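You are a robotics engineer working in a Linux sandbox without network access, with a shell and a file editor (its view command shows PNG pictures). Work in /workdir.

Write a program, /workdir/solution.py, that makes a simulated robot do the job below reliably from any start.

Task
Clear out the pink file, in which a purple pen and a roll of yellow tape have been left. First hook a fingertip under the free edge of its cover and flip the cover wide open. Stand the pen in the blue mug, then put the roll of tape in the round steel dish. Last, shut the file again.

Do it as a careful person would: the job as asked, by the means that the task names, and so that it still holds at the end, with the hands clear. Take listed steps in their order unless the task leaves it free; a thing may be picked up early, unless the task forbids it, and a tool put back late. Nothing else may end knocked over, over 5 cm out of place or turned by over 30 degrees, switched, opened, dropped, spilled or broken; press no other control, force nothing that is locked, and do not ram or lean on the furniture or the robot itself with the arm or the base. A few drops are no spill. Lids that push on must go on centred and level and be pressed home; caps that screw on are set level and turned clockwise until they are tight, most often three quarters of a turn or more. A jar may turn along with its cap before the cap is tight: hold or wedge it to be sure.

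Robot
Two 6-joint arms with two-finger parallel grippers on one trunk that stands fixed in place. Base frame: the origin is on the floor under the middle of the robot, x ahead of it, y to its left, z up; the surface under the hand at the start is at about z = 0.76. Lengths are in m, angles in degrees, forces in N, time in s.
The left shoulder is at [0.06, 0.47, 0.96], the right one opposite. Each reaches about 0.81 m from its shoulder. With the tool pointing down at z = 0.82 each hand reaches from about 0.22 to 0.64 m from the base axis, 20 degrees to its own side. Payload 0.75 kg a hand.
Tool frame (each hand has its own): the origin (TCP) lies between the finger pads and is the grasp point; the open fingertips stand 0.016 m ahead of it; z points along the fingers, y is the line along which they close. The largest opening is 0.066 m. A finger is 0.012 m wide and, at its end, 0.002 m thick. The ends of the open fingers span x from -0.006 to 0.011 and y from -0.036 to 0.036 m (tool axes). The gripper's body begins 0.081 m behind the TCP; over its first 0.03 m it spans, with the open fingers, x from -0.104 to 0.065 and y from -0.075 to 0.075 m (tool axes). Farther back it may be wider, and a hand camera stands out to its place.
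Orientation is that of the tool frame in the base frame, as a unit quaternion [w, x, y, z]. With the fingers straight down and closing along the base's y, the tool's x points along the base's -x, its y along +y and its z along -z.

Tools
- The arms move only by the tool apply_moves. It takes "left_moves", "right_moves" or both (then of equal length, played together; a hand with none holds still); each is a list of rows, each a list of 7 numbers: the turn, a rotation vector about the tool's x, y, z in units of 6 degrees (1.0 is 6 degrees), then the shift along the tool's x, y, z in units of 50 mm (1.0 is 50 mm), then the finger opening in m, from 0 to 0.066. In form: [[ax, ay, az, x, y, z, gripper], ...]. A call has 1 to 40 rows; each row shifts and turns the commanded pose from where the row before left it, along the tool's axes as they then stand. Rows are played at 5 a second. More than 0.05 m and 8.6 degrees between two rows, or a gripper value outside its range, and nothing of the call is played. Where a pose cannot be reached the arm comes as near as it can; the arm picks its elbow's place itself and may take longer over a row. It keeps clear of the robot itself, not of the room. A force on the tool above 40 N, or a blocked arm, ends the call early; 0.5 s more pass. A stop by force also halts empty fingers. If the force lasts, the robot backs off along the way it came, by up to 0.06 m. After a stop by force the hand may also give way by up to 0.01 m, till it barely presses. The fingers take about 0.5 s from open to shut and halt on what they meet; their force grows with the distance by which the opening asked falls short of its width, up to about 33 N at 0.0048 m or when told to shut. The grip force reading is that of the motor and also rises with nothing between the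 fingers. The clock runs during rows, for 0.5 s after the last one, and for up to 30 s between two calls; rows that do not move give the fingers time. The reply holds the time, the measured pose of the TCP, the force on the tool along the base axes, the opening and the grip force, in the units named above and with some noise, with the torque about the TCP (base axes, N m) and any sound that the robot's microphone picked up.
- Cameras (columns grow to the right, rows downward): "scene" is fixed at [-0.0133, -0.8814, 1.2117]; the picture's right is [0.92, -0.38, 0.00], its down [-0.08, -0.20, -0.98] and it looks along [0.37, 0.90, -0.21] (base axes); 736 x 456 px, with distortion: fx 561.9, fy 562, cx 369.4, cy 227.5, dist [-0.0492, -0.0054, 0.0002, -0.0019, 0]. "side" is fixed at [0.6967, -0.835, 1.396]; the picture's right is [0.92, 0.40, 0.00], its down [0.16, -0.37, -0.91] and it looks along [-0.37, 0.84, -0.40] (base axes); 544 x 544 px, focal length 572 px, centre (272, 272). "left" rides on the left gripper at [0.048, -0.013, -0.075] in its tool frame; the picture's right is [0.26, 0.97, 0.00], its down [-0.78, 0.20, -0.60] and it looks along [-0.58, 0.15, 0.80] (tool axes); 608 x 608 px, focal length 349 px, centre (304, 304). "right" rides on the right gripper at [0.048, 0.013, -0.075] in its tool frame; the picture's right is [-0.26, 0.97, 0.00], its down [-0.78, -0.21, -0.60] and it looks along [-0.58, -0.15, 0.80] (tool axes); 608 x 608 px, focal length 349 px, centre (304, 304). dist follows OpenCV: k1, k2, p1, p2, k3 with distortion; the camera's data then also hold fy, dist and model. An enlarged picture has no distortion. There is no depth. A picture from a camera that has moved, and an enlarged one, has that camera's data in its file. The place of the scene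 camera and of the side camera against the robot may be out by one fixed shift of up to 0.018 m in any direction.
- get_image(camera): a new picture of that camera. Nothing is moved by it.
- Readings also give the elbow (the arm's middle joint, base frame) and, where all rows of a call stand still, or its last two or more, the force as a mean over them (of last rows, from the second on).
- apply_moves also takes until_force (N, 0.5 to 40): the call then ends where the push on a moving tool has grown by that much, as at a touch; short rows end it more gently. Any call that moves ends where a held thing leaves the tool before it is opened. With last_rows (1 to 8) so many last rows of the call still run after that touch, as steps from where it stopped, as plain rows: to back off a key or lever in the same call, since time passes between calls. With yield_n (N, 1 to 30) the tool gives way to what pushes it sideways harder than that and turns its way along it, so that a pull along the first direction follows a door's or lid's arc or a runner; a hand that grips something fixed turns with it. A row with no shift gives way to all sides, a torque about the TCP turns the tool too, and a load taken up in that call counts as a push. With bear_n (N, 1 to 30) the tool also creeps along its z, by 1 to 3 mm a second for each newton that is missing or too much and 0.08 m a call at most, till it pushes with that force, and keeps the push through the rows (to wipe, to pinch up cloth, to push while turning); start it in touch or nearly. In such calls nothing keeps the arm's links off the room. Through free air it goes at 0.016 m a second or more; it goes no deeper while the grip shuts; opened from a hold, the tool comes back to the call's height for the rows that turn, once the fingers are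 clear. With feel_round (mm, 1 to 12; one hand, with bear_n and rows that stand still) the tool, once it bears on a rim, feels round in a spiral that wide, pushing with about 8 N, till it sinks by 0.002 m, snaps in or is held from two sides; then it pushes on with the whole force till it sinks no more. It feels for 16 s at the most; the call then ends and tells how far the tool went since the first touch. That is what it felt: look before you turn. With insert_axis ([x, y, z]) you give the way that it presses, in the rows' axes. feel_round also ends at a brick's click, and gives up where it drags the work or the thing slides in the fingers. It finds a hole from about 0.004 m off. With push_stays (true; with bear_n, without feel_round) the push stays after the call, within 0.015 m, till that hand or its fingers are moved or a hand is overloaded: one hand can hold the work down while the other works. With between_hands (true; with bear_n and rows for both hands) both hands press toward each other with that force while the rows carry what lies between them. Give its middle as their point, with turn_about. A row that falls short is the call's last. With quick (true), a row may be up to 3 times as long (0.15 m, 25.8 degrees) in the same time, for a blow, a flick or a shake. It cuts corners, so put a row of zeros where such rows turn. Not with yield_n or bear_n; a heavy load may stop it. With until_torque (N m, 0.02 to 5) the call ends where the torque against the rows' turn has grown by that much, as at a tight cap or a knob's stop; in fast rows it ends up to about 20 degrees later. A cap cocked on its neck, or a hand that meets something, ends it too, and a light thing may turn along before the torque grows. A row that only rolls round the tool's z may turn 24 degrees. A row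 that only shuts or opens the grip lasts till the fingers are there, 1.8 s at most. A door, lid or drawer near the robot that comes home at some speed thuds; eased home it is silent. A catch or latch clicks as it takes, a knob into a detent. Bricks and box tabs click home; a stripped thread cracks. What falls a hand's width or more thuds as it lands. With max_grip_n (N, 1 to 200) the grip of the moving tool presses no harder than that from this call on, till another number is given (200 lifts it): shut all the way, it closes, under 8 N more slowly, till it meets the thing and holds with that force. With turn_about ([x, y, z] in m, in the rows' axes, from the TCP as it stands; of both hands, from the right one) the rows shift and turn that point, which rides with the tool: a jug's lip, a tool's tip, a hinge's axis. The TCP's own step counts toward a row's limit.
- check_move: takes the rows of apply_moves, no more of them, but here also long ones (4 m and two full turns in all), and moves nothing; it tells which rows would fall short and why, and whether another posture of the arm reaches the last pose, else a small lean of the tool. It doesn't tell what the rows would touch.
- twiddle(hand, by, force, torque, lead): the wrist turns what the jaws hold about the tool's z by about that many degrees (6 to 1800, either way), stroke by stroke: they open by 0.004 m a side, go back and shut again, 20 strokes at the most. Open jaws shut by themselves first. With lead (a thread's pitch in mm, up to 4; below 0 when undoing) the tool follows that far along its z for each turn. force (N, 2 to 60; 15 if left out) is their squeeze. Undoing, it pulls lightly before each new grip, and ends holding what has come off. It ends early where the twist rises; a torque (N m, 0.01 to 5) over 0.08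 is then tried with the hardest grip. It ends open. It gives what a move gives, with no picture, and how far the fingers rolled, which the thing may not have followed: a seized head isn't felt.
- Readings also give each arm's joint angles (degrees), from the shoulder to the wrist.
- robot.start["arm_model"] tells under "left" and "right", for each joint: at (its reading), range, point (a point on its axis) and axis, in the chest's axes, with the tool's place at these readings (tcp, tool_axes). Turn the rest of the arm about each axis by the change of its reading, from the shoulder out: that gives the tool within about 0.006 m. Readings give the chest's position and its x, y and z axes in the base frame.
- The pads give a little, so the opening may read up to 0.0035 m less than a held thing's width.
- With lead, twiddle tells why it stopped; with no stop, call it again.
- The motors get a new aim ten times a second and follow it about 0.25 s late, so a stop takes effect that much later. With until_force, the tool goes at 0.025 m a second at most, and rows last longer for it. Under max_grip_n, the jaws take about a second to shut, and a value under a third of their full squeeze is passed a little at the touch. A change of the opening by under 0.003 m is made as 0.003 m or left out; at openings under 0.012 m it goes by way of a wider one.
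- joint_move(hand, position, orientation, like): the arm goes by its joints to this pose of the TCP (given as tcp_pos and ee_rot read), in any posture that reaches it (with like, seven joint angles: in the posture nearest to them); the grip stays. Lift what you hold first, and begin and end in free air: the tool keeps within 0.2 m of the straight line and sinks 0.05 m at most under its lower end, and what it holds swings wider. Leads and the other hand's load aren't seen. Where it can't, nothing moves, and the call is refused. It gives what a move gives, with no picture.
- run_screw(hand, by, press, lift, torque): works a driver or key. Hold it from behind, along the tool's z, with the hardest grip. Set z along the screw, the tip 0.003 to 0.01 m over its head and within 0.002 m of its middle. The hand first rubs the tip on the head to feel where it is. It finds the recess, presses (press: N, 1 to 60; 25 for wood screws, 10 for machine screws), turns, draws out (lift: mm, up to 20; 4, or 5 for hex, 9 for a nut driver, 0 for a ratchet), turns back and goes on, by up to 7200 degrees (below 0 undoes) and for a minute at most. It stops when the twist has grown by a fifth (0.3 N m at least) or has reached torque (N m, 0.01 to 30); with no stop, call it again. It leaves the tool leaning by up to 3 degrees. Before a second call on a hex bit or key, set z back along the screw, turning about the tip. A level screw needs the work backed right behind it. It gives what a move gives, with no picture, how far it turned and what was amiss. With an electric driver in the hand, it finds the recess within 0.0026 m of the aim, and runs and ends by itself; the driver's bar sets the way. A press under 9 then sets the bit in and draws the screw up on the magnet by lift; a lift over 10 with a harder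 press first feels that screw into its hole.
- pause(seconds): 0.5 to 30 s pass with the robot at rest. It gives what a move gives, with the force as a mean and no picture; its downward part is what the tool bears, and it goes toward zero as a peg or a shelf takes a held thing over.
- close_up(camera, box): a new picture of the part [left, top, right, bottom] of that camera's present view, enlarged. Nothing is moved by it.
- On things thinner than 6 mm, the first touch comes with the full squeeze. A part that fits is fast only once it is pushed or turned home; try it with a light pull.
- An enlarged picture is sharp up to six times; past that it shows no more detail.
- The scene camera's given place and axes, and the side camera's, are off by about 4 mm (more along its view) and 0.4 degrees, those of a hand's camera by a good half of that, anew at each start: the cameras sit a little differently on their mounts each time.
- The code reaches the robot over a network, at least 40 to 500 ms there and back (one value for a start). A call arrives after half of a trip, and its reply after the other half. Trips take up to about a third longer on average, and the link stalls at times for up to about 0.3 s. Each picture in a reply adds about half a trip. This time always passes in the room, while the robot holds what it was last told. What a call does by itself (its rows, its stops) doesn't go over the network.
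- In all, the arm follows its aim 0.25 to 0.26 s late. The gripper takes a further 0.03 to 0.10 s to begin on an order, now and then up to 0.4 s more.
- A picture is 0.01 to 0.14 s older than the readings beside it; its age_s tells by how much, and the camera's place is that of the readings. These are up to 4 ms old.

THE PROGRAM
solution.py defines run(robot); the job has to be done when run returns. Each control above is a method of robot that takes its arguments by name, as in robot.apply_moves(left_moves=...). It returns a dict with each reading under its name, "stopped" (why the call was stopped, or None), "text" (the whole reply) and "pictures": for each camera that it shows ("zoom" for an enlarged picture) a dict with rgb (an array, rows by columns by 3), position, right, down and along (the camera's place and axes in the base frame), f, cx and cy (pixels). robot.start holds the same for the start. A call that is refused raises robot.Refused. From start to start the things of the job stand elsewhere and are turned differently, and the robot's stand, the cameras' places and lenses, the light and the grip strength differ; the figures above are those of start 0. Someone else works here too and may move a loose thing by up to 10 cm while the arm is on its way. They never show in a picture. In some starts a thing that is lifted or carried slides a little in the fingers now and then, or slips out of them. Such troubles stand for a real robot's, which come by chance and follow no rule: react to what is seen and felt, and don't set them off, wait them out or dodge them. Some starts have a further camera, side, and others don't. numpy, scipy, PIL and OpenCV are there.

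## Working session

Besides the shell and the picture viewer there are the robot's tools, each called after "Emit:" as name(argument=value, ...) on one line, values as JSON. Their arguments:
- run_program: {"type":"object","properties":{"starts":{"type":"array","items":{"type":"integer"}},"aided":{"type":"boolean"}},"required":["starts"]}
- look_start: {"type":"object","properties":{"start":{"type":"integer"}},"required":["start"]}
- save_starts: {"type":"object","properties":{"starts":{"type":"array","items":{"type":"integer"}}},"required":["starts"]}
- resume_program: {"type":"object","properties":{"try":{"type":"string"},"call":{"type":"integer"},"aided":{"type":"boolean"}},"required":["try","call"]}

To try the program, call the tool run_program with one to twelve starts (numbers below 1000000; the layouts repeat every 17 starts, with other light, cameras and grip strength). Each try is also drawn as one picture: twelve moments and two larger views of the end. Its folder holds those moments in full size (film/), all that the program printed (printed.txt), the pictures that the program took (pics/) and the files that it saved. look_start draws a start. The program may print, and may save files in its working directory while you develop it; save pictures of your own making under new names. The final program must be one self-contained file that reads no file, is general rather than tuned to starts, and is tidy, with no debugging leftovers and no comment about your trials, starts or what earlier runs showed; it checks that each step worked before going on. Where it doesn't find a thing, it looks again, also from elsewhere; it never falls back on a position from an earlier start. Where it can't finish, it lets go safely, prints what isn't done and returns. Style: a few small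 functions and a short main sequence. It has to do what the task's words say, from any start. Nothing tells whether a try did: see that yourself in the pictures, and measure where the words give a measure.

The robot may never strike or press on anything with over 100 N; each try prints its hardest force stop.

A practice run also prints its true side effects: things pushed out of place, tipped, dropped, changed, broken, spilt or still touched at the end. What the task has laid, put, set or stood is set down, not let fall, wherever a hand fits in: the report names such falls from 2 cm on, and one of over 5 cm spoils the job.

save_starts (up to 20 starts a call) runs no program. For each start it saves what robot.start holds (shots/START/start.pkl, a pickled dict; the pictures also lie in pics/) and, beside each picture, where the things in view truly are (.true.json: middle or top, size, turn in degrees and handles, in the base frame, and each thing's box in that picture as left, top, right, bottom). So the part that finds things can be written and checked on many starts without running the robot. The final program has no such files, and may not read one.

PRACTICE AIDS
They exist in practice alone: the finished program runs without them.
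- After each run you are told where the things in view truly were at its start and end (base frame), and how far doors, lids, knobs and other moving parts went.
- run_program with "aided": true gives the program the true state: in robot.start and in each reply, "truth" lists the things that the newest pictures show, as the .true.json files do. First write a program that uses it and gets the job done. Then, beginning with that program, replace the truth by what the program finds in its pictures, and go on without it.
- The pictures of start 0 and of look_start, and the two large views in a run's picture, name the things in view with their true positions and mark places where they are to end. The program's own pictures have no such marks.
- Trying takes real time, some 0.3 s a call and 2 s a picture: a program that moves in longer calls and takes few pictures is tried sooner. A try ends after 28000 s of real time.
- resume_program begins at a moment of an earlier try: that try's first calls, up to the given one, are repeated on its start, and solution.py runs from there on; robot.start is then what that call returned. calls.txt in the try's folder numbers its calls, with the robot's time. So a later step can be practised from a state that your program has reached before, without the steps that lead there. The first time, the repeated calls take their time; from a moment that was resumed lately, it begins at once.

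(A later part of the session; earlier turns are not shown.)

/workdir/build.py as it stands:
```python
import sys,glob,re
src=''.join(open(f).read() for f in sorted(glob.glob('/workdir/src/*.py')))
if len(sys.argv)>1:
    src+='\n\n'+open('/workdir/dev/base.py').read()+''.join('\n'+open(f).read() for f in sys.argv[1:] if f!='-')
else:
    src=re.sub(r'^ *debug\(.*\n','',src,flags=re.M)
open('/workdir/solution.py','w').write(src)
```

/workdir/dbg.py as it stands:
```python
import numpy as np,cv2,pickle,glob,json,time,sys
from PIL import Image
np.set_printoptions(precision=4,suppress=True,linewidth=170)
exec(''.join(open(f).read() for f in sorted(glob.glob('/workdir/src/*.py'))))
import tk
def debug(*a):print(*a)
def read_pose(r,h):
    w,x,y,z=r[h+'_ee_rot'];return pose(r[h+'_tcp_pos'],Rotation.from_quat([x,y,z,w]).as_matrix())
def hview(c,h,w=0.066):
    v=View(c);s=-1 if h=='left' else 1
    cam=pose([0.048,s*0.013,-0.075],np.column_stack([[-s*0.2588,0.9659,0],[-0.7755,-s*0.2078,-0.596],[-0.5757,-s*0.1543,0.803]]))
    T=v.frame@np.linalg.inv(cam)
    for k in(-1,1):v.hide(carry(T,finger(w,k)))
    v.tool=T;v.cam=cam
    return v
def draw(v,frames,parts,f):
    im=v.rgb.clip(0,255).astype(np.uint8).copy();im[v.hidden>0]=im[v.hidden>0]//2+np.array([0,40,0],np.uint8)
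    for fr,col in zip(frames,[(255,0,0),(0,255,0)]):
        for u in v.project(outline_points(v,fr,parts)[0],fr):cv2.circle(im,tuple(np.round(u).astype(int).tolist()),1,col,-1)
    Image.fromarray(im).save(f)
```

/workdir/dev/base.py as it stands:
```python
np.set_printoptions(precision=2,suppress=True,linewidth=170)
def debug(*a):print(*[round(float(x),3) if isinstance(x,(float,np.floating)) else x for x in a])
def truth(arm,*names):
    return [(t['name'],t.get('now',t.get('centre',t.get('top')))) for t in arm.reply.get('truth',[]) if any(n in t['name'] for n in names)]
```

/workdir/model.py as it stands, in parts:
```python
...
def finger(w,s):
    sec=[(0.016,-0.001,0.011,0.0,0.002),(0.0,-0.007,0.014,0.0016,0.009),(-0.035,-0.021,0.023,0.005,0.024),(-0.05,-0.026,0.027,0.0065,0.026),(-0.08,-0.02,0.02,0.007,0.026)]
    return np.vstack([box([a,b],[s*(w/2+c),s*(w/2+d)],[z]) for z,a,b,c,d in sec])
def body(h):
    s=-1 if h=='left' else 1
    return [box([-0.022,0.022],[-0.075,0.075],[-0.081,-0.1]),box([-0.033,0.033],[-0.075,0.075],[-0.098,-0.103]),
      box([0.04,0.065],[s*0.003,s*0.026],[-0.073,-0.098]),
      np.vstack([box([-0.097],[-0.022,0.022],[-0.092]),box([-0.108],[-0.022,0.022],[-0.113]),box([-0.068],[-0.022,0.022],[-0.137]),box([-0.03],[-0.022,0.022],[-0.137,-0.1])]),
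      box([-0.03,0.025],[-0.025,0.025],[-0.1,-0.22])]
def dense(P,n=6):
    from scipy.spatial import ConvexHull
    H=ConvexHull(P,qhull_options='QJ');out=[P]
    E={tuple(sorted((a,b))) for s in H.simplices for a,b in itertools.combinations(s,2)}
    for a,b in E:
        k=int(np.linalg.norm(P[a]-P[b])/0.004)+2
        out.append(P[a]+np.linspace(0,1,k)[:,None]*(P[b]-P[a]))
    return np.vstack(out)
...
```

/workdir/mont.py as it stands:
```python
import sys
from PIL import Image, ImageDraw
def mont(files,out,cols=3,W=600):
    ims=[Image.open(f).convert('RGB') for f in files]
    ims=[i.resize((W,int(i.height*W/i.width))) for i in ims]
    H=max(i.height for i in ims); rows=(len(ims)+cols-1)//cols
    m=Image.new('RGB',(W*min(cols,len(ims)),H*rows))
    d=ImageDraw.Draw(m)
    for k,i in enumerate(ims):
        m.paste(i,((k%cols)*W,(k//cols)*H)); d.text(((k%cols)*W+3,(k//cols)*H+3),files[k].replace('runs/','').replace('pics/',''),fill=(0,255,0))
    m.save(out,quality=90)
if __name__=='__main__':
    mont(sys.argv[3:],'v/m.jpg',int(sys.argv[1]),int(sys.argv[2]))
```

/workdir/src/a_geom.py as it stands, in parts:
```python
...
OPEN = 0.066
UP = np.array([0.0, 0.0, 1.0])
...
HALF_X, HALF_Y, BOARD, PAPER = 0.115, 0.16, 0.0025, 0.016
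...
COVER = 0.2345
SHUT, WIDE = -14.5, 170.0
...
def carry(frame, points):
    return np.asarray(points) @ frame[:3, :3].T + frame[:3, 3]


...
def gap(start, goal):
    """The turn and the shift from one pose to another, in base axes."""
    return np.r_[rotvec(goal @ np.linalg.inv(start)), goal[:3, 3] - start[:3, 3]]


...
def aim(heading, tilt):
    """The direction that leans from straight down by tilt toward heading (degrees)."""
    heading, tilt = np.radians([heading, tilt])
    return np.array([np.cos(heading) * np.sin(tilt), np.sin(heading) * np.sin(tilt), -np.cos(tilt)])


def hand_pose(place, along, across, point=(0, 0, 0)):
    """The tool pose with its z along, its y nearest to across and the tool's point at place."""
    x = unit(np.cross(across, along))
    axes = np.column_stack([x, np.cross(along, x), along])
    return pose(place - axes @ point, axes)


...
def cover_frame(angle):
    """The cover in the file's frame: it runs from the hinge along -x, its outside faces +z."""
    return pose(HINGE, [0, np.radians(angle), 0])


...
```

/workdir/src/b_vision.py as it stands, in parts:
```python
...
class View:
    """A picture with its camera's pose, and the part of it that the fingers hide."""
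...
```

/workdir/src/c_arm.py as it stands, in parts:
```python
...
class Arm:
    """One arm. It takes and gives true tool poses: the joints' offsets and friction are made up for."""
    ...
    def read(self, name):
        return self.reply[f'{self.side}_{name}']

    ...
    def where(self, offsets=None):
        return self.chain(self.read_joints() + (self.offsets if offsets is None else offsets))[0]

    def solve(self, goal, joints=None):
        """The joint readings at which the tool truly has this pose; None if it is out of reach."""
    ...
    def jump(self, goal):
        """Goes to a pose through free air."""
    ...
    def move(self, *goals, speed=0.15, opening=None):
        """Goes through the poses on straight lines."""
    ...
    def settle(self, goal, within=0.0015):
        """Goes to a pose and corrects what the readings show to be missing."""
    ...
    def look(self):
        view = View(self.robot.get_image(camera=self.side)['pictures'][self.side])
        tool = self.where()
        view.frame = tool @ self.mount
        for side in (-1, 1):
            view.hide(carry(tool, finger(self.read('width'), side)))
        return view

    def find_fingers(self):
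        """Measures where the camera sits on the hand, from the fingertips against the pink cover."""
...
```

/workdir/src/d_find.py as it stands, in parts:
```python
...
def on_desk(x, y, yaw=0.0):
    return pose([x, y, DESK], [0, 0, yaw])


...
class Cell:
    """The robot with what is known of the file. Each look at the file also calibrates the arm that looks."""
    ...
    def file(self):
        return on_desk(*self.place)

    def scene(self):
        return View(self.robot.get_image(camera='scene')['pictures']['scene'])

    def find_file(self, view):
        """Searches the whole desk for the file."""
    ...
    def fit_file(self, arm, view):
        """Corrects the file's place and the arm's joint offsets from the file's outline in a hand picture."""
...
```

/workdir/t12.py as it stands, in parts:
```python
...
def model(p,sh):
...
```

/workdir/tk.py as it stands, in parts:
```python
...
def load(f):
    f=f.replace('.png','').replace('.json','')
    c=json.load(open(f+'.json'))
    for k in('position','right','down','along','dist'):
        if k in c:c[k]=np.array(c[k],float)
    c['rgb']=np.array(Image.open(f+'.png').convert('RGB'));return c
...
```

Emit:
run_program(starts=[0], aided=true)

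```text
start 0: the program crashed; ended at 36 s after 44 calls; force stops 0; side effects: none; picture: runs/008_start0/film.png
truly, at the start (base frame, m): file cover middle [0.371, 0.15, 0.807], turned to -14.5 degrees (shut -15.0, open 170.0); mug blue top [0.394, 0.441, 0.767], turned -90.0 degrees; insulating tape middle [0.435, 0.055, 0.785], turned -90.0 degrees; parts dish top [0.372, -0.147, 0.774], turned -147.0 degrees; spiral notebook middle [0.31, -0.41, 0.765], turned 6.0 degrees; lever arch file middle [0.37, 0.15, 0.797], turned -180.0 degrees; mug middle [0.394, 0.423, 0.807], turned -90.0 degrees
truly, at the end (base frame, m): file cover middle [0.375, 0.163, 0.807], turned to -14.5 degrees (shut -15.0, open 170.0); mug blue top [0.394, 0.441, 0.767], turned -90.0 degrees; insulating tape middle [0.436, 0.065, 0.785], turned -92.0 degrees; parts dish top [0.372, -0.147, 0.774], turned -147.0 degrees; left monitor power button middle [0.725, 0.0, 0.894], slid to -0.0 (shut 0.0, open 0.002); steel parts dish middle [0.372, -0.147, 0.781], turned -147.0 degrees; lever arch file middle [0.374, 0.163, 0.797], turned 178.0 degrees; monitor middle [0.785, 0.264, 1.014], turned -91.0 degrees; polystyrene block middle [0.945, -0.06, 0.798], turned -90.0 degrees; mug middle [0.394, 0.423, 0.807], turned -90.0 degrees; monitor middle [0.785, -0.367, 1.014], turned -87.0 degrees
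truly, parts that move: file cover turns from -15 (shut) to 170 (open) degrees: -14.5 at the start, -14.5 to -4.8 on the way, -14.5 at the end; left monitor power button slides from 0 (shut) to 2 (open) mm: -0 at the start, -0 to -0 on the way, -0 at the end
[ 0.13  0.07 -0.07 -1.27 -0.13  1.45]
fit right [-0.08  0.03  0.06] [-0.47  0.11 -0.5 ] 0.983 0.376
[367.65 149.18 -16.47] [-1.02  0.03  0.27  2.74  1.86 -0.8 ]
pre [-0.49 -4.45  8.8 ] [-5.9, -12.5, 6.7] [62.7, 31.8, 0.0, 103.7, 41.2, 17.4, 26.8] [('file cover', -14.5), ('lever arch file', [0.37, 0.15, 0.797])]
in [0.92 7.05 6.13] [-7.6, -14.0, 6.1] [63.1, 33.6, 0.0, 100.9, 39.9, 18.1, 28.2] [('file cover', -14.5), ('lever arch file', [0.37, 0.15, 0.797])]
lift [ 0.01  8.92 22.99] [-2.3, -5.8, -11.2] [63.3, 31.8, 0.0, 99.8, 33.9, 20.7, 35.3] [('file cover', -10.2), ('lever arch file', [0.37, 0.151, 0.797])]
lift [-1.86 22.33 44.11] [-2.1, -5.9, -9.7] [64.4, 30.9, 0.0, 96.2, 27.0, 24.0, 43.4] [('file cover', -4.8), ('lever arch file', [0.373, 0.161, 0.797])]
[0, 10, 20] [ 20.06  15.51 100.6 ] [0.1, 0.7, -7.9] [53.9, 23.5, 0.0, 114.1, 111.6, 30.9, -23.6] [('file cover', -14.5), ('lever arch file', [0.374, 0.163, 0.797])]
[30, 40, 50] [ 73.45  26.48 193.97] [-3.1, -1.4, -7.7] [47.1, 19.7, 0.0, 105.2, 100.2, 33.6, 19.5] [('file cover', -14.5), ('lever arch file', [0.374, 0.163, 0.797])]
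[60, 70, 80] [159.31  33.05 236.63] [-14.6, -9.6, 0.0] [39.7, 26.6, 0.0, 88.9, 88.4, 36.8, 60.3] [('file cover', -14.5), ('lever arch file', [0.374, 0.163, 0.797])]
[90, 100] [221.94  39.83 236.43] [-16.4, -11.9, 0.8] [36.2, 35.3, 0.0, 76.0, 83.3, 37.8, 84.8] [('file cover', -14.5), ('lever arch file', [0.374, 0.163, 0.797])]
[110, 120] [279.21  43.24 210.46] [-18.3, -12.9, 2.1] [34.2, 44.3, 0.0, 65.1, 78.1, 35.7, 109.8] [('file cover', -14.5), ('lever arch file', [0.374, 0.163, 0.797])]
[130, 140] [317.16  46.98 173.69] [-18.6, -13.9, 4.9] [33.8, 51.7, 0.0, 58.1, 74.6, 32.8, 134.5] [('file cover', -14.5), ('lever arch file', [0.374, 0.163, 0.797])]
[150, 160] [346.06  44.76 131.41] [-18.9, -13.4, 5.8] [33.9, 57.5, 0.0, 53.9, 71.2, 29.4, 160.0] [('file cover', -14.5), ('lever arch file', [0.374, 0.163, 0.797])]
Traceback (most recent call last):
  File "solution.py", line 450, in run
    R.move(*[fork(cell,a) for a in A],speed=0.1);st(A);cell.scene();R.look()
    ~~~~~~^^^^^^^^^^^^^^^^^^^^^^^^^^^^^^^^^^^^^^
  File "solution.py", line 284, in move
    raise Failed(f'the {self.side} arm cannot follow its path')
<run_path>.Failed: the right arm cannot follow its path
```

```bash
cd /workdir && head -30 runs/008_start0/printed.txt; ls runs/008_start0/pics/*.png | xargs -n1 basename | tr '\n' ' '; python3 mont.py 4 450 $(ls runs/008_start0/pics/*.png | sed -n '9,20p')
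```

```text
[0.38 0.19 0.  ]
fingers [-2.18 -0.52  3.94] 0.587
fit left [ 1.61 -2.26 -1.65] [11.72 31.68 -5.05] 0.976 1.581
[378.14 162.02  20.92] [-0.62  0.2   0.17 -2.67 -1.33 -0.25]
fingers [ 3.09  1.3  -6.25] 0.651
fit right [-0.23  3.15  1.69] [19.01  2.33  1.48] 0.969 2.833
[366.66 150.74 -25.97] [-0.9   0.1   0.02  2.51  1.68  0.19]
fit right [-0.18 -0.16 -0.01] [-3.01  0.15 -0.8 ] 0.924 2.533
[367.67 149.45 -16.72] [-1.09 -0.05  0.38  2.76  1.78 -0.75]
settle [-1.07  0.29  0.68] [ 0.01  0.14 -0.33 -1.68  0.21  1.8 ]
fit right [ 0.05 -0.02  0.1 ] [0.02 0.86 0.24] 0.992 0.895
[367.65 149.35 -16.61] [-1.06 -0.01  0.24  2.75  1.85 -0.79]
settle [-0.04  0.25  0.8 ] [ 0.13  0.07 -0.07 -1.27 -0.13  1.45]
fit right [-0.08  0.03  0.06] [-0.47  0.11 -0.5 ] 0.983 0.376
[367.65 149.18 -16.47] [-1.02  0.03  0.27  2.74  1.86 -0.8 ]
pre [-0.49 -4.45  8.8 ] [-5.9, -12.5, 6.7] [62.7, 31.8, 0.0, 103.7, 41.2, 17.4, 26.8] [('file cover', -14.5), ('lever arch file', [0.37, 0.15, 0.797])]
in [0.92 7.05 6.13] [-7.6, -14.0, 6.1] [63.1, 33.6, 0.0, 100.9, 39.9, 18.1, 28.2] [('file cover', -14.5), ('lever arch file', [0.37, 0.15, 0.797])]
lift [ 0.01  8.92 22.99] [-2.3, -5.8, -11.2] [63.3, 31.8, 0.0, 99.8, 33.9, 20.7, 35.3] [('file cover', -10.2), ('lever arch file', [0.37, 0.151, 0.797])]
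lift [-1.86 22.33 44.11] [-2.1, -5.9, -9.7] [64.4, 30.9, 0.0, 96.2, 27.0, 24.0, 43.4] [('file cover', -4.8), ('lever arch file', [0.373, 0.161, 0.797])]
[0, 10, 20] [ 20.06  15.51 100.6 ] [0.1, 0.7, -7.9] [53.9, 23.5, 0.0, 114.1, 111.6, 30.9, -23.6] [('file cover', -14.5), ('lever arch file', [0.374, 0.163, 0.797])]
[30, 40, 50] [ 73.45  26.48 193.97] [-3.1, -1.4, -7.7] [47.1, 19.7, 0.0, 105.2, 100.2, 33.6, 19.5] [('file cover', -14.5), ('lever arch file', [0.374, 0.163, 0.797])]
[60, 70, 80] [159.31  33.05 236.63] [-14.6, -9.6, 0.0] [39.7, 26.6, 0.0, 88.9, 88.4, 36.8, 60.3] [('file cover', -14.5), ('lever arch file', [0.374, 0.163, 0.797])]
[90, 100] [221.94  39.83 236.43] [-16.4, -11.9, 0.8] [36.2, 35.3, 0.0, 76.0, 83.3, 37.8, 84.8] [('file cover', -14.5), ('lever arch file', [0.374, 0.163, 0.797])]
[110, 120] [279.21  43.24 210.46] [-18.3, -12.9, 2.1] [34.2, 44.3, 0.0, 65.1, 78.1, 35.7, 109.8] [('file cover', -14.5), ('lever arch file', [0.374, 0.163, 0.797])]
[130, 140] [317.16  46.98 173.69] [-18.6, -13.9, 4.9] [33.8, 51.7, 0.0, 58.1, 74.6, 32.8, 134.5] [('file cover', -14.5), ('lever arch file', [0.374, 0.163, 0.797])]
[150, 160] [346.06  44.76 131.41] [-18.9, -13.4, 5.8] [33.9, 57.5, 0.0, 53.9, 71.2, 29.4, 160.0] [('file cover', -14.5), ('lever arch file', [0.374, 0.163, 0.797])]
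Traceback (most recent call last):
000_left.png 000_right.png 000_scene.png 000_side.png 003_left.png 004_left.png 008_right.png 009_right.png 011_right.png 014_right.png 016_right.png 017_zoom.png 019_zoom.png 021_zoom.png 022_right.png 025_zoom.png 026_right.png 028_scene.png 029_right.png 031_scene.png 032_right.png 034_scene.png 035_right.png 037_scene.png 038_right.png 040_scene.png 041_right.png 043_scene.png 044_right.png 046_scene.png 047_right.png 
```

View /workdir/v/m.jpg

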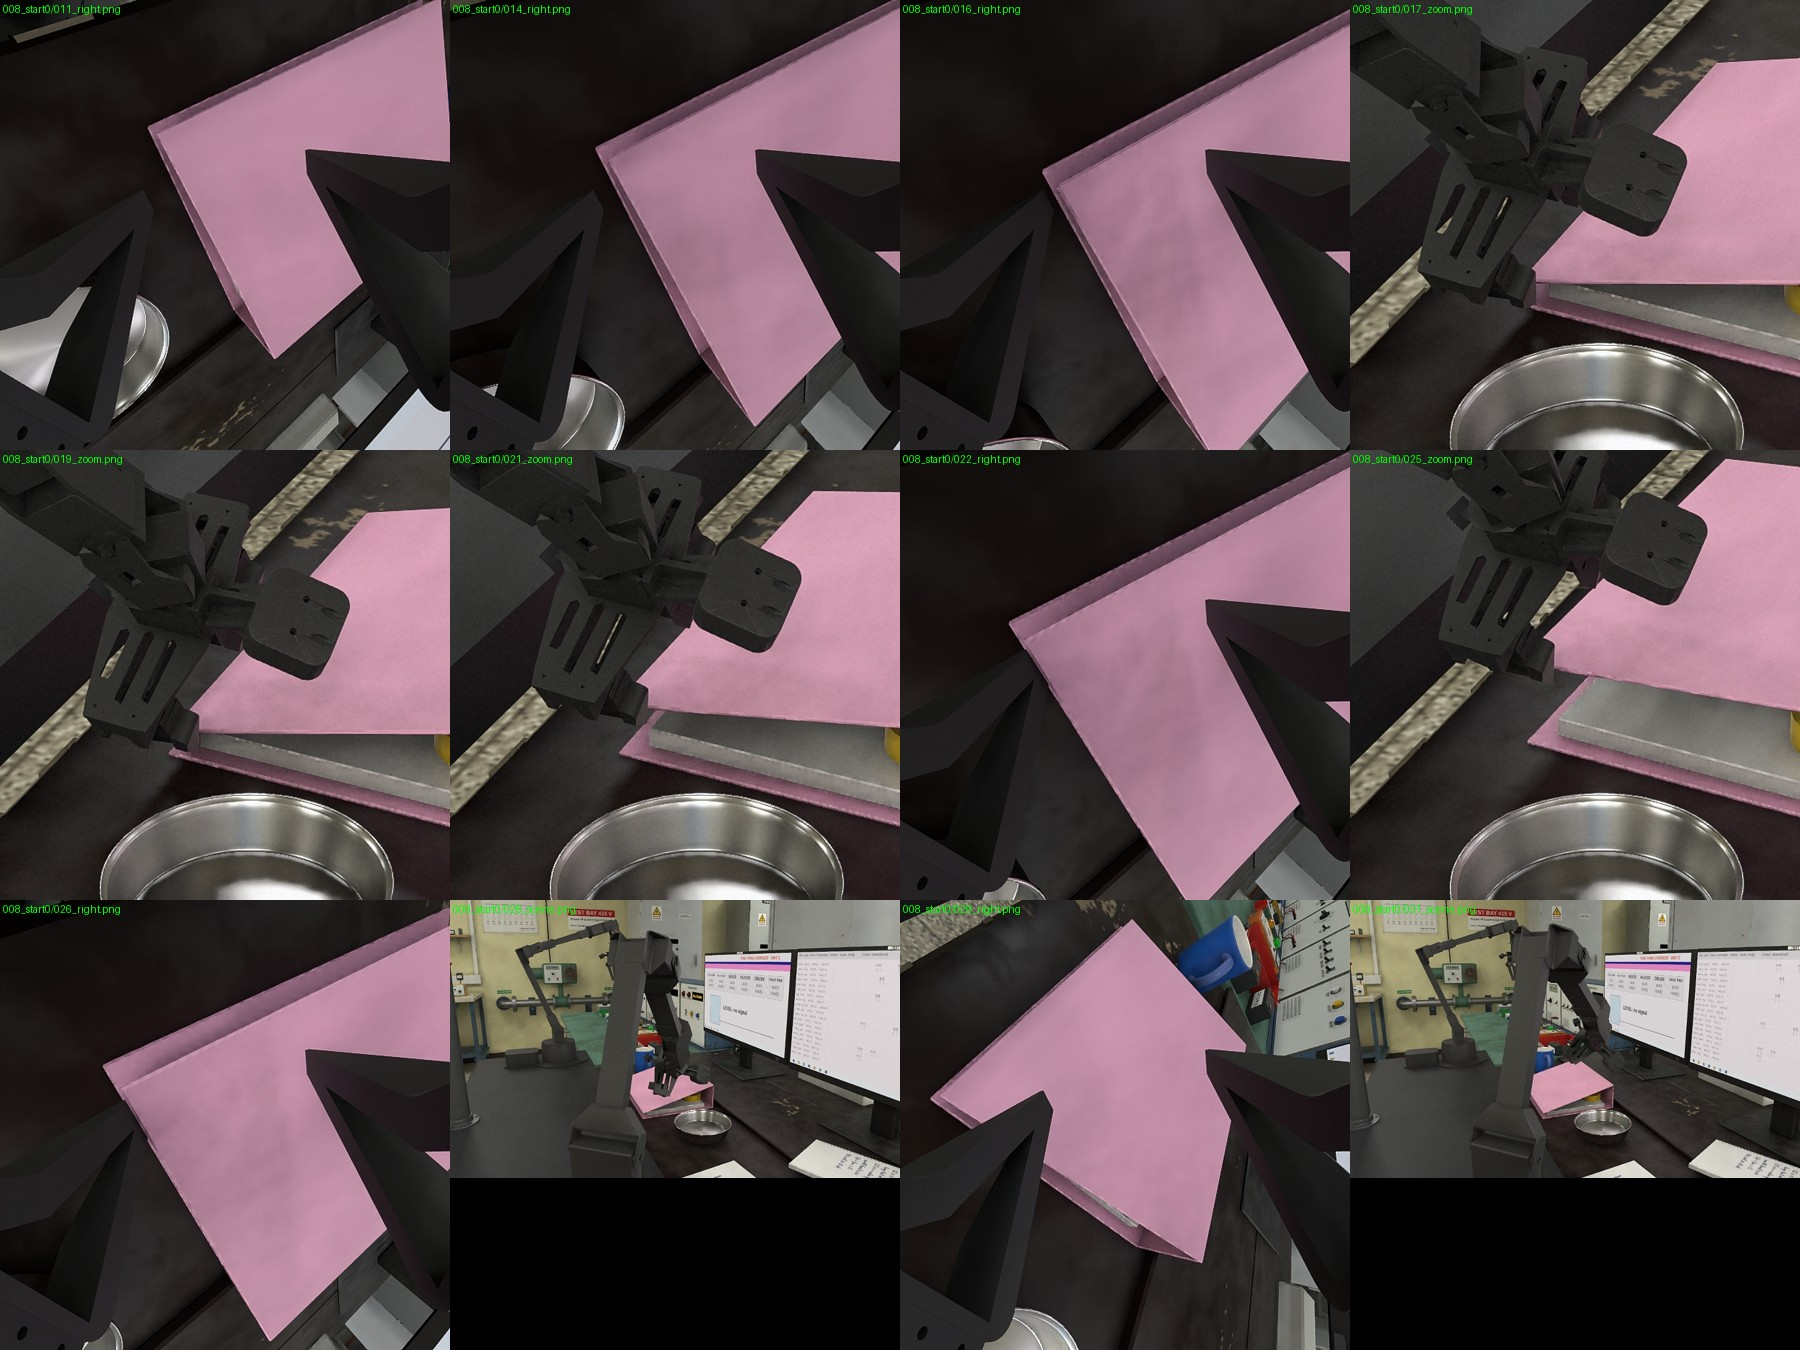

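```bash
cd /workdir && cat > t15.py <<'EOF'
from dbg import *
import model
class Rb:pass
r=Rb();r.start=pickle.load(open('shots/0/start.pkl','rb'))
a=Arm(r,'right')
# angle, radius, heading, tilt, roll, y, depth, opening
T=np.array([
[-14.5,0.226,88,35, 0,-1,0.015,0.066],
[-8,   0.224,88,48, 0,-1,0.015,0.066],
[0,    0.218,88,62, 0,-1,0.017,0.066],
[10,   0.21, 88,70, 10,-1,0.035,0.066],
[25,   0.19, 86,72, 25,-1,0.042,0.066],
[60,   0.16, 80,74, 60, 0,0.042,0.036],
[90,   0.145,76,74, 90, 0,0.042,0.036],
[125,  0.12, 68,72, 120,0,0.042,0.036],
[170,  0.095,58,70, 145,0.5,0.042,0.066]])
def fork(angle):
    rho,az,tl,roll,y,d,w=[np.interp(angle,T[:,0],T[:,k]) for k in range(1,8)]
    return hand_pose(carry(cover_frame(angle),[-rho,-HALF_Y,0]),aim(az,tl),cover_frame(roll)[:3,2],[0.004,y*(w/2+0.091*d+0.001),0.016-d]),w
B=np.vstack([model.dense(b) for b in model.body('right')])
def boxd(P,lo,hi):
    d=np.maximum(np.array(lo)-P,P-np.array(hi));return (np.linalg.norm(np.maximum(d,0),axis=1)+np.minimum(d.max(1),0)).min()*1000
for y0 in(0.2,0.15,0.1,-0.15):
    q=None;print(y0)
    for ang in(-14.5,-11,-8,-4,0,5,10,25,45,60,90,125,150,170):
        g,w=fork(ang);G=on_desk(0.37,y0)@g
        q2=a.solve(G,q)
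        if q2 is None:print(ang,'FAIL');continue
        q=q2
        out=''
        if y0==0.2:
            F=[model.dense(finger(w,s)) for s in(-1,1)]
            ci=np.linalg.inv(cover_frame(ang))@g
            cd=[boxd(carry(ci,P),[-COVER,-HALF_Y,-0.00125],[0,HALF_Y,0.00125]) for P in F+[B]]
            A=carry(G,np.vstack(F+[B]))
            out=('cover',np.round(cd).tolist(),'base',round(boxd(A,[0.255,y0-0.16,0.7],[0.485,y0+0.16,0.7625])),'spine',round(boxd(A,[0.46,y0-0.16,0.7],[0.485,y0+0.16,0.835])),'dish',round(boxd(A,[0.18,y0-0.5,0.7],[0.52,y0-0.20,0.802])),'mon',round(boxd(A,[0.72,-1,0.88],[0.9,1,1.3])),'plat',round(boxd(A,[-1,-1,0],[0.18,1,0.833])))
        print(ang,np.degrees(q).round().tolist(),*out)
EOF
python3 t15.py
```

```text
0.2
-14.5 [64.0, 40.0, 89.0, 37.0, 23.0, 35.0] cover [-1.0, 23.0, 71.0] base 6 spine 107 dish -1 mon 344 plat 38
-11 [63.0, 36.0, 95.0, 62.0, 19.0, 11.0] cover [-1.0, 31.0, 77.0] base 21 spine 117 dish 6 mon 346 plat 46
-8 [62.0, 34.0, 100.0, 87.0, 19.0, -15.0] cover [-1.0, 38.0, 79.0] base 34 spine 125 dish 13 mon 348 plat 50
-4 [61.0, 32.0, 104.0, 109.0, 23.0, -37.0] cover [-1.0, 45.0, 80.0] base 51 spine 131 dish 23 mon 347 plat 52
0 [60.0, 31.0, 107.0, 123.0, 30.0, -51.0] cover [-1.0, 51.0, 79.0] base 68 spine 135 dish 34 mon 345 plat 55
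5 [59.0, 31.0, 106.0, 125.0, 33.0, -47.0] cover [-1.0, 52.0, 69.0] base 84 spine 131 dish 44 mon 335 plat 60
10 [58.0, 32.0, 104.0, 126.0, 36.0, -43.0] cover [-1.0, 53.0, 60.0] base 98 spine 126 dish 52 mon 325 plat 69
25 [54.0, 31.0, 98.0, 117.0, 35.0, -17.0] cover [-1.0, 57.0, 50.0] base 135 spine 121 dish 89 mon 288 plat 120
45 [50.0, 31.0, 94.0, 113.0, 34.0, 7.0] cover [14.0, 31.0, 33.0] base 161 spine 124 dish 100 mon 268 plat 162
60 [47.0, 33.0, 89.0, 111.0, 34.0, 24.0] cover [16.0, 17.0, 25.0] base 166 spine 121 dish 94 mon 246 plat 189
90 [42.0, 41.0, 73.0, 98.0, 33.0, 67.0] cover [6.0, 20.0, 28.0] base 163 spine 109 dish 94 mon 176 plat 249
125 [40.0, 54.0, 57.0, 91.0, 27.0, 105.0] cover [-1.0, 19.0, 43.0] base 125 spine 72 dish 54 mon 119 plat 272
150 [41.0, 60.0, 52.0, 93.0, 21.0, 120.0] cover [5.0, 17.0, 43.0] base 87 spine 38 dish 27 mon 113 plat 264
170 [42.0, 63.0, 51.0, 101.0, 15.0, 127.0] cover [21.0, 13.0, 28.0] base 61 spine 14 dish 16 mon 115 plat 252
0.15
-14.5 [61.0, 34.0, 102.0, 50.0, 20.0, 19.0]
-11 [60.0, 31.0, 107.0, 78.0, 19.0, -9.0]
-8 [59.0, 29.0, 111.0, 100.0, 22.0, -31.0]
-4 [57.0, 27.0, 115.0, 115.0, 27.0, -47.0]
0 [56.0, 26.0, 117.0, 125.0, 35.0, -56.0]
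5 [55.0, 26.0, 116.0, 126.0, 38.0, -52.0]
10 [54.0, 26.0, 115.0, 126.0, 41.0, -47.0]
25 [49.0, 25.0, 108.0, 118.0, 40.0, -21.0]
45 [45.0, 26.0, 104.0, 114.0, 39.0, 2.0]
60 [43.0, 28.0, 99.0, 112.0, 39.0, 19.0]
90 [38.0, 35.0, 84.0, 102.0, 37.0, 59.0]
125 [36.0, 47.0, 70.0, 100.0, 31.0, 92.0]
150 [36.0, 53.0, 66.0, 107.0, 26.0, 103.0]
170 [38.0, 55.0, 66.0, 119.0, 21.0, 107.0]
0.1
-14.5 [58.0, 28.0, 113.0, 65.0, 19.0, 1.0]
-11 [56.0, 25.0, 117.0, 91.0, 21.0, -25.0]
-8 [55.0, 24.0, 121.0, 106.0, 25.0, -42.0]
-4 [53.0, 22.0, 124.0, 117.0, 32.0, -53.0]
0 [51.0, 22.0, 127.0, 124.0, 40.0, -60.0]
5 [50.0, 22.0, 125.0, 124.0, 43.0, -55.0]
10 [49.0, 22.0, 124.0, 124.0, 46.0, -50.0]
25 [44.0, 20.0, 117.0, 116.0, 45.0, -24.0]
45 [40.0, 21.0, 112.0, 113.0, 45.0, -0.0]
60 [38.0, 23.0, 108.0, 111.0, 44.0, 16.0]
90 [33.0, 31.0, 92.0, 103.0, 42.0, 54.0]
125 [31.0, 42.0, 80.0, 104.0, 36.0, 85.0]
150 [32.0, 48.0, 77.0, 112.0, 31.0, 95.0]
170 [34.0, 50.0, 77.0, 123.0, 27.0, 99.0]
-0.15
-14.5 [20.0, 10.0, 149.0, 80.0, 33.0, -52.0]
-11 [14.0, 9.0, 151.0, 83.0, 40.0, -59.0]
-8 [10.0, 8.0, 152.0, 83.0, 47.0, -63.0]
-4 [5.0, 9.0, 152.0, 83.0, 55.0, -66.0]
0 [0.0, 10.0, 152.0, 83.0, 63.0, -69.0]
5 [0.0, 9.0, 150.0, 83.0, 67.0, -62.0]
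10 [1.0, 10.0, 148.0, 84.0, 71.0, -56.0]
25 [1.0, 7.0, 140.0, 84.0, 72.0, -29.0]
45 [-1.0, 8.0, 133.0, 84.0, 73.0, -4.0]
60 [-1.0, 11.0, 127.0, 86.0, 72.0, 12.0]
90 [-0.0, 20.0, 111.0, 86.0, 70.0, 48.0]
125 [1.0, 31.0, 101.0, 91.0, 61.0, 76.0]
150 [3.0, 36.0, 100.0, 98.0, 56.0, 87.0]
170 [4.0, 39.0, 103.0, 106.0, 52.0, 94.0]
```

```bash
cd /workdir && cat > dev/d3.py <<'EOF'
SWING = [(-14.5, 0.226, 88, 34, 0, -0.0355, 0.015, OPEN),
         (-8, 0.224, 88, 48, 0, -0.0355, 0.016, OPEN),
         (0, 0.218, 88, 62, 0, -0.0355, 0.018, OPEN),
         (10, 0.21, 88, 70, 10, -0.037, 0.035, OPEN),
         (25, 0.19, 86, 72, 25, -0.037, 0.042, OPEN),
         (60, 0.16, 80, 74, 60, -0.004, 0.042, 0.036),
         (90, 0.145, 76, 74, 90, 0.004, 0.042, 0.036),
         (120, 0.125, 69, 72, 120, 0.01, 0.042, 0.036),
         (145, 0.11, 63, 71, 135, 0.015, 0.042, 0.05),
         (170, 0.095, 58, 70, 150, 0.018, 0.042, OPEN)]
def park(arm):
    arm.jump(hand_pose([0.3,arm.sign*0.5,1.15],-UP,[0,1,0]))
def viewpoint(arm,target,distance):
    for tilt in range(15,60,10):
        goal=hand_pose(target,aim(-90*arm.sign,tilt),[0,1,0],distance*np.array([-0.45,0,0.9]))
        q=arm.solve(goal)
        if q is not None and q[2]>0.8:return goal
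def fork(cell,key,shift=(0,0,0)):
    angle,radius,heading,tilt,roll,offset,depth,_=key
    edge=carry(cover_frame(angle),[-radius,-HALF_Y,0])+shift
    return cell.file@hand_pose(edge,aim(heading,tilt),cover_frame(roll)[:3,2],[0.004,offset,0.016-depth])
def run(robot):
    cell=Cell(robot);R,L=cell.right,cell.left
    cell.find_file(View(robot.start['pictures']['scene']));debug(cell.place)
    for arm in(L,R):
        if arm is L:park(R)
        arm.jump(viewpoint(arm,carry(cell.file,[0.01,0.02*arm.sign,0.05]),0.15))
        cell.fit_file(arm,arm.look())
        arm.move(viewpoint(arm,carry(cell.file,[0.0,0.0,0.05]),0.13))
        arm.find_fingers();cell.fit_file(arm,arm.look());debug(cell.place*1000,np.degrees(arm.offsets))
        if arm is L:park(L)
    hook=lambda y,z:fork(cell,SWING[0],[0,y,z])
    R.move(hook(-0.04,0.08));cell.fit_file(R,R.look());debug(cell.place*1000,np.degrees(R.offsets))
    R.settle(hook(-0.022,0.02));cell.fit_file(R,R.look());debug(cell.place*1000,np.degrees(R.offsets))
    R.settle(hook(-0.012,0.002))
    def st(n):debug(n,(gap(fork(cell,n),R.where())[3:]*1000),R.read('force'),R.read('joint angles'),truth(R,'cover','lever'))
    zoom=lambda:robot.close_up(camera='side',box=[180,280,320,420])
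    for k in SWING:
        R.move(fork(cell,k),speed=0.04 if k[0]<15 else 0.08,opening=k[-1]);R.look();st(k)
    R.move(fork(cell,k,[-0.02,-0.06,0.01]),speed=0.08);debug(R.reply['text'])
    R.move(fork(cell,k,[-0.08,-0.08,0.12]))
    cell.angle=WIDE
    R.jump(viewpoint(R,carry(cell.file,[0.03,-0.04,0.02]),0.2));cell.fit_file(R,R.look());cell.scene()
    park(R)
    L.jump(viewpoint(L,carry(cell.file,[0.03,0.04,0.02]),0.2));cell.fit_file(L,L.look());cell.scene()
    print(L.reply.get('truth'))
EOF
python3 build.py dev/d3.py
```

```text
(no output)
```

Emit:
run_program(starts=[0], aided=true)

```text
start 0: the program ran to its end; ended at 52 s after 48 calls; force stops 0; side effects: none; picture: runs/009_start0/film.png
truly, at the start (base frame, m): file cover middle [0.371, 0.15, 0.807], turned to -14.5 degrees (shut -15.0, open 170.0); mug blue top [0.394, 0.441, 0.767], turned -90.0 degrees; insulating tape middle [0.435, 0.055, 0.785], turned -90.0 degrees; parts dish top [0.372, -0.147, 0.774], turned -147.0 degrees; spiral notebook middle [0.31, -0.41, 0.765], turned 6.0 degrees; lever arch file middle [0.37, 0.15, 0.797], turned -180.0 degrees; mug middle [0.394, 0.423, 0.807], turned -90.0 degrees
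truly, at the end (base frame, m): file cover middle [0.612, 0.176, 0.856], turned to 170.0 degrees (shut -15.0, open 170.0); pen middle [0.399, 0.198, 0.78], turned -90.0 degrees; mug blue top [0.394, 0.441, 0.767], turned -90.0 degrees; insulating tape middle [0.449, 0.082, 0.785], turned -90.0 degrees; parts dish top [0.372, -0.147, 0.774], turned -147.0 degrees; lever arch file middle [0.383, 0.178, 0.797], turned 179.0 degrees; mug middle [0.394, 0.423, 0.807], turned -90.0 degrees; spiral notebook middle [0.31, -0.41, 0.765], turned 6.0 degrees; steel parts dish middle [0.372, -0.147, 0.781], turned -147.0 degrees
truly, parts that move: file cover turns from -15 (shut) to 170 (open) degrees: -14.5 at the start, -14.5 to 170 on the way, 170 at the end; left monitor power button slides from 0 (shut) to 2 (open) mm: -0 at the start, -0 to -0 on the way, -0 at the end
70, 150, 0.018, 0.042, 0.066) [-0.19 -1.28 -1.46] [-14.0, -13.4, 7.3] [39.6, 54.6, 0.0, 67.8, 117.4, 18.8, 112.0] [('file cover', 170.0), ('lever arch file', [0.383, 0.178, 0.797])]
clock: 43.1
left_tcp_pos: [0.2968, 0.4982, 1.1551]
left_ee_rot: [-0.004, 0.014, 1.0, -0.024]
left_force: [1.2, -1.8, -9.3]
left_ft_torque: [-0.04, -0.44, 0.02]
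left_width: 0.066
left_finger_force: 0.0
left_joint angles: [-9.0, -19.5, 0.0, 91.6, 2.8, 108.8, -9.7]
left_elbow: [0.017, 0.463, 1.263]
right_tcp_pos: [0.5456, -0.0333, 0.8546]
right_ee_rot: [-0.468, 0.834, -0.001, 0.292]
right_force: [15.5, 11.5, -9.6]
right_ft_torque: [-0.4, 0.07, -0.2]
right_width: 0.066
right_finger_force: 0.0
right_joint angles: [35.9, 44.8, 0.0, 86.5, 128.0, 26.0, 98.1]
right_elbow: [0.2652, -0.3209, 1.1312]
right joints allow a turn about the tool's z of: [70.0, -270.0]
chest position: [0.0001, -0.0001, 0.9599]
chest axes: [[1.0, 0.0, 0.0], [0.0, 1.0, 0.0], [0.0, 0.0, 1.0]]
fit right [0.46 0.14 0.18] [-9.28  3.05  4.3 ] 0.418 48.233
fit left [-0.79 -0.05 -0.87] [-13.1  -18.9    7.38] 0.556 158.744
[{'name': 'file cover', 'centre': [0.612, 0.176, 0.856], 'handles': [[0.728, 0.175, 0.876]], 'moves': 'turns', 'axis': [0.01, 1.0, 0.0], 'pivot': [0.497, 0.177, 0.836], 'now': 170.0, 'shut_open': [-15.0, 170.0]}, {'name': 'pen', 'centre': [0.399, 0.198, 0.78], 'size': [0.142, 0.012, 0.01], 'yaw': -90.0, 'tilt': 54, 'foot_top_z': [0.772, 0.788]}, {'name': 'mug blue', 'top': [0.394, 0.441, 0.767], 'size': [0.051, 0.051], 'yaw': -90.0}, {'name': 'insulating tape', 'centre': [0.449, 0.082, 0.785], 'size': [0.062, 0.062, 0.019], 'yaw': -90.0, 'tilt': 0, 'foot_top_z': [0.776, 0.795]}, {'name': 'parts dish', 'top': [0.372, -0.147, 0.774], 'size': [0.094, 0.094], 'yaw': -147.0}, {'name': 'lever arch file', 'centre': [0.383, 0.178, 0.797], 'size': [0.23, 0.32, 0.075], 'yaw': 179.0, 'tilt': 0, 'foot_top_z': [0.76, 0.835]}, {'name': 'mug', 'centre': [0.394, 0.423, 0.807], 'size': [0.116, 0.078, 0.095], 'yaw': -90.0, 'tilt': 0, 'foot_top_z': [0.76, 0.855], 'handles': [[0.394, 0.369, 0.815]]}, {'name': 'spiral notebook', 'centre': [0.31, -0.41, 0.765], 'size': [0.16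, 0.215, 0.011], 'yaw': 6.0, 'tilt': 0, 'foot_top_z': [0.76, 0.771]}, {'name': 'steel parts dish', 'centre': [0.372, -0.147, 0.781], 'size': [0.15, 0.146, 0.042], 'yaw': -147.0, 'tilt': 0, 'foot_top_z': [0.76, 0.802]}, {'name': 'monitor', 'centre': [0.785, 0.264, 1.014], 'size': [0.616, 0.2, 0.476], 'yaw': -91.0, 'tilt': 0, 'foot_top_z': [0.776, 1.252]}]
```

```bash
cd /workdir && head -28 runs/009_start0/printed.txt | cut -c1-260; python3 mont.py 3 608 $(ls runs/009_start0/pics/*.png | tail -4) $(ls runs/009_start0/pics/*right.png | tail -6 | head -2)
```

```text
[0.38 0.19 0.  ]
fit left [ 1.73 -1.97 -1.6 ] [15.3  29.06 -7.2 ] 0.975 1.858
fingers [-2.13 -0.51  4.  ] 0.651
fit left [-0.29  0.03  0.  ] [-3.78  1.91  3.57] 0.967 21.277
[364.58 153.27  24.85] [ 2.03 -0.42  0.94 -2.81 -1.95  2.71]
fit right [-0.5   3.33  1.8 ] [ 4.1  -8.66  7.99] 0.961 4.016
fingers [ 3.09  1.3  -6.25] 0.651
fit right [-0.18  0.1   0.05] [ 2.06  2.18 -6.05] 0.983 29.791
[361.67 150.49  11.93] [-1.2  -0.24  0.24  3.46  2.88 -2.43]
fit right [-0.01 -0.02  0.26] [ 1.72 -1.32 -0.79] 0.983 2.458
[361.18 151.19   1.93] [-0.98 -0.2   0.27  3.13  2.57 -1.71]
settle [-1.53  2.34 -0.88] [-0.44 -0.27  0.33  0.83  0.28 -0.92]
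settle [ 0.32 -1.88  0.03] [ 0.06  0.23 -0.37  0.23  0.19 -0.02]
settle [ 0.15 -0.25  1.28] [ 0.06  0.23 -0.27 -0.87  0.19  0.99]
fit right [-0.11 -0.01  0.19] [-1.05 -0.29 -1.04] 0.985 1.53
[361.47 151.5    1.77] [-0.9  -0.09  0.25  3.08  2.58 -1.77]
settle [-0.48 -1.11  0.19] [-0.02  0.23 -0.51 -0.99  0.41  1.15]
(-14.5, 0.226, 88, 34, 0, -0.0355, 0.015, 0.066) [ 1.94 -1.01 -3.28] [-7.1, -16.9, 5.1] [63.1, 33.9, 0.0, 101.0, 42.3, 17.2, 26.1] [('file cover', -14.5), ('lever arch file', [0.37, 0.151, 0.797])]
(-8, 0.224, 88, 48, 0, -0.0355, 0.016, 0.066) [-0.78 -1.79 -3.88] [6.4, 14.1, -9.5] [61.2, 28.8, 0.0, 111.5, 98.7, 17.7, -30.6] [('file cover', -9.0), ('lever arch file', [0.37, 0.152, 0.797])]
(0, 0.218, 88, 62, 0, -0.0355, 0.018, 0.066) [-0.87 -0.39 -6.  ] [7.2, 12.5, -9.5] [58.1, 26.7, 0.0, 117.5, 122.5, 31.3, -55.1] [('file cover', -1.5), ('lever arch file', [0.37, 0.152, 0.797])]
(10, 0.21, 88, 70, 10, -0.037, 0.035, 0.066) [-2.02 -0.6  -4.72] [-3.3, -5.5, -7.7] [55.7, 26.5, 0.0, 115.3, 123.8, 38.2, -46.1] [('file cover', 7.8), ('lever arch file', [0.376, 0.162, 0.797])]
(25, 0.19, 86, 72, 25, -0.037, 0.042, 0.066) [-7.2   1.74 -3.46] [-7.5, -8.5, -5.1] [51.9, 24.9, 0.0, 109.2, 115.9, 37.2, -21.2] [('file cover', 20.8), ('lever arch file', [0.385, 0.174, 0.797])]
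(60, 0.16, 80, 74, 60, -0.004, 0.042, 0.036) [-3.4   3.21 -0.29] [-11.4, -11.4, 2.6] [44.8, 27.2, 0.0, 99.2, 109.4, 35.9, 20.6] [('file cover', 49.7), ('lever arch file', [0.385, 0.178, 0.797])]
(90, 0.145, 76, 74, 90, 0.004, 0.042, 0.036) [-3.35  1.96 -0.95] [-12.9, -12.0, 3.1] [40.1, 34.1, 0.0, 86.0, 101.2, 34.3, 58.2] [('file cover', 77.5), ('lever arch file', [0.385, 0.178, 0.797])]
(120, 0.125, 69, 72, 120, 0.01, 0.042, 0.036) [-0.75 -0.36 -1.47] [-13.5, -11.5, 3.8] [38.2, 43.2, 0.0, 74.7, 99.2, 28.3, 91.3] [('file cover', 123.8), ('lever arch file', [0.385, 0.178, 0.797])]
(145, 0.11, 63, 71, 135, 0.015, 0.042, 0.05) [ 0.64 -1.84 -0.73] [-15.6, -14.0, 6.1] [38.3, 49.9, 0.0, 69.0, 104.1, 22.9, 105.4] [('file cover', 170.0), ('lever arch file', [0.383, 0.178, 0.797])]
(170, 0.095, 58, 70, 150, 0.018, 0.042, 0.066) [-0.19 -1.28 -1.46] [-14.0, -13.4, 7.3] [39.6, 54.6, 0.0, 67.8, 117.4, 18.8, 112.0] [('file cover', 170.0), ('lever arch file', [0.383, 0.178, 0.797])]
clock: 43.1
```

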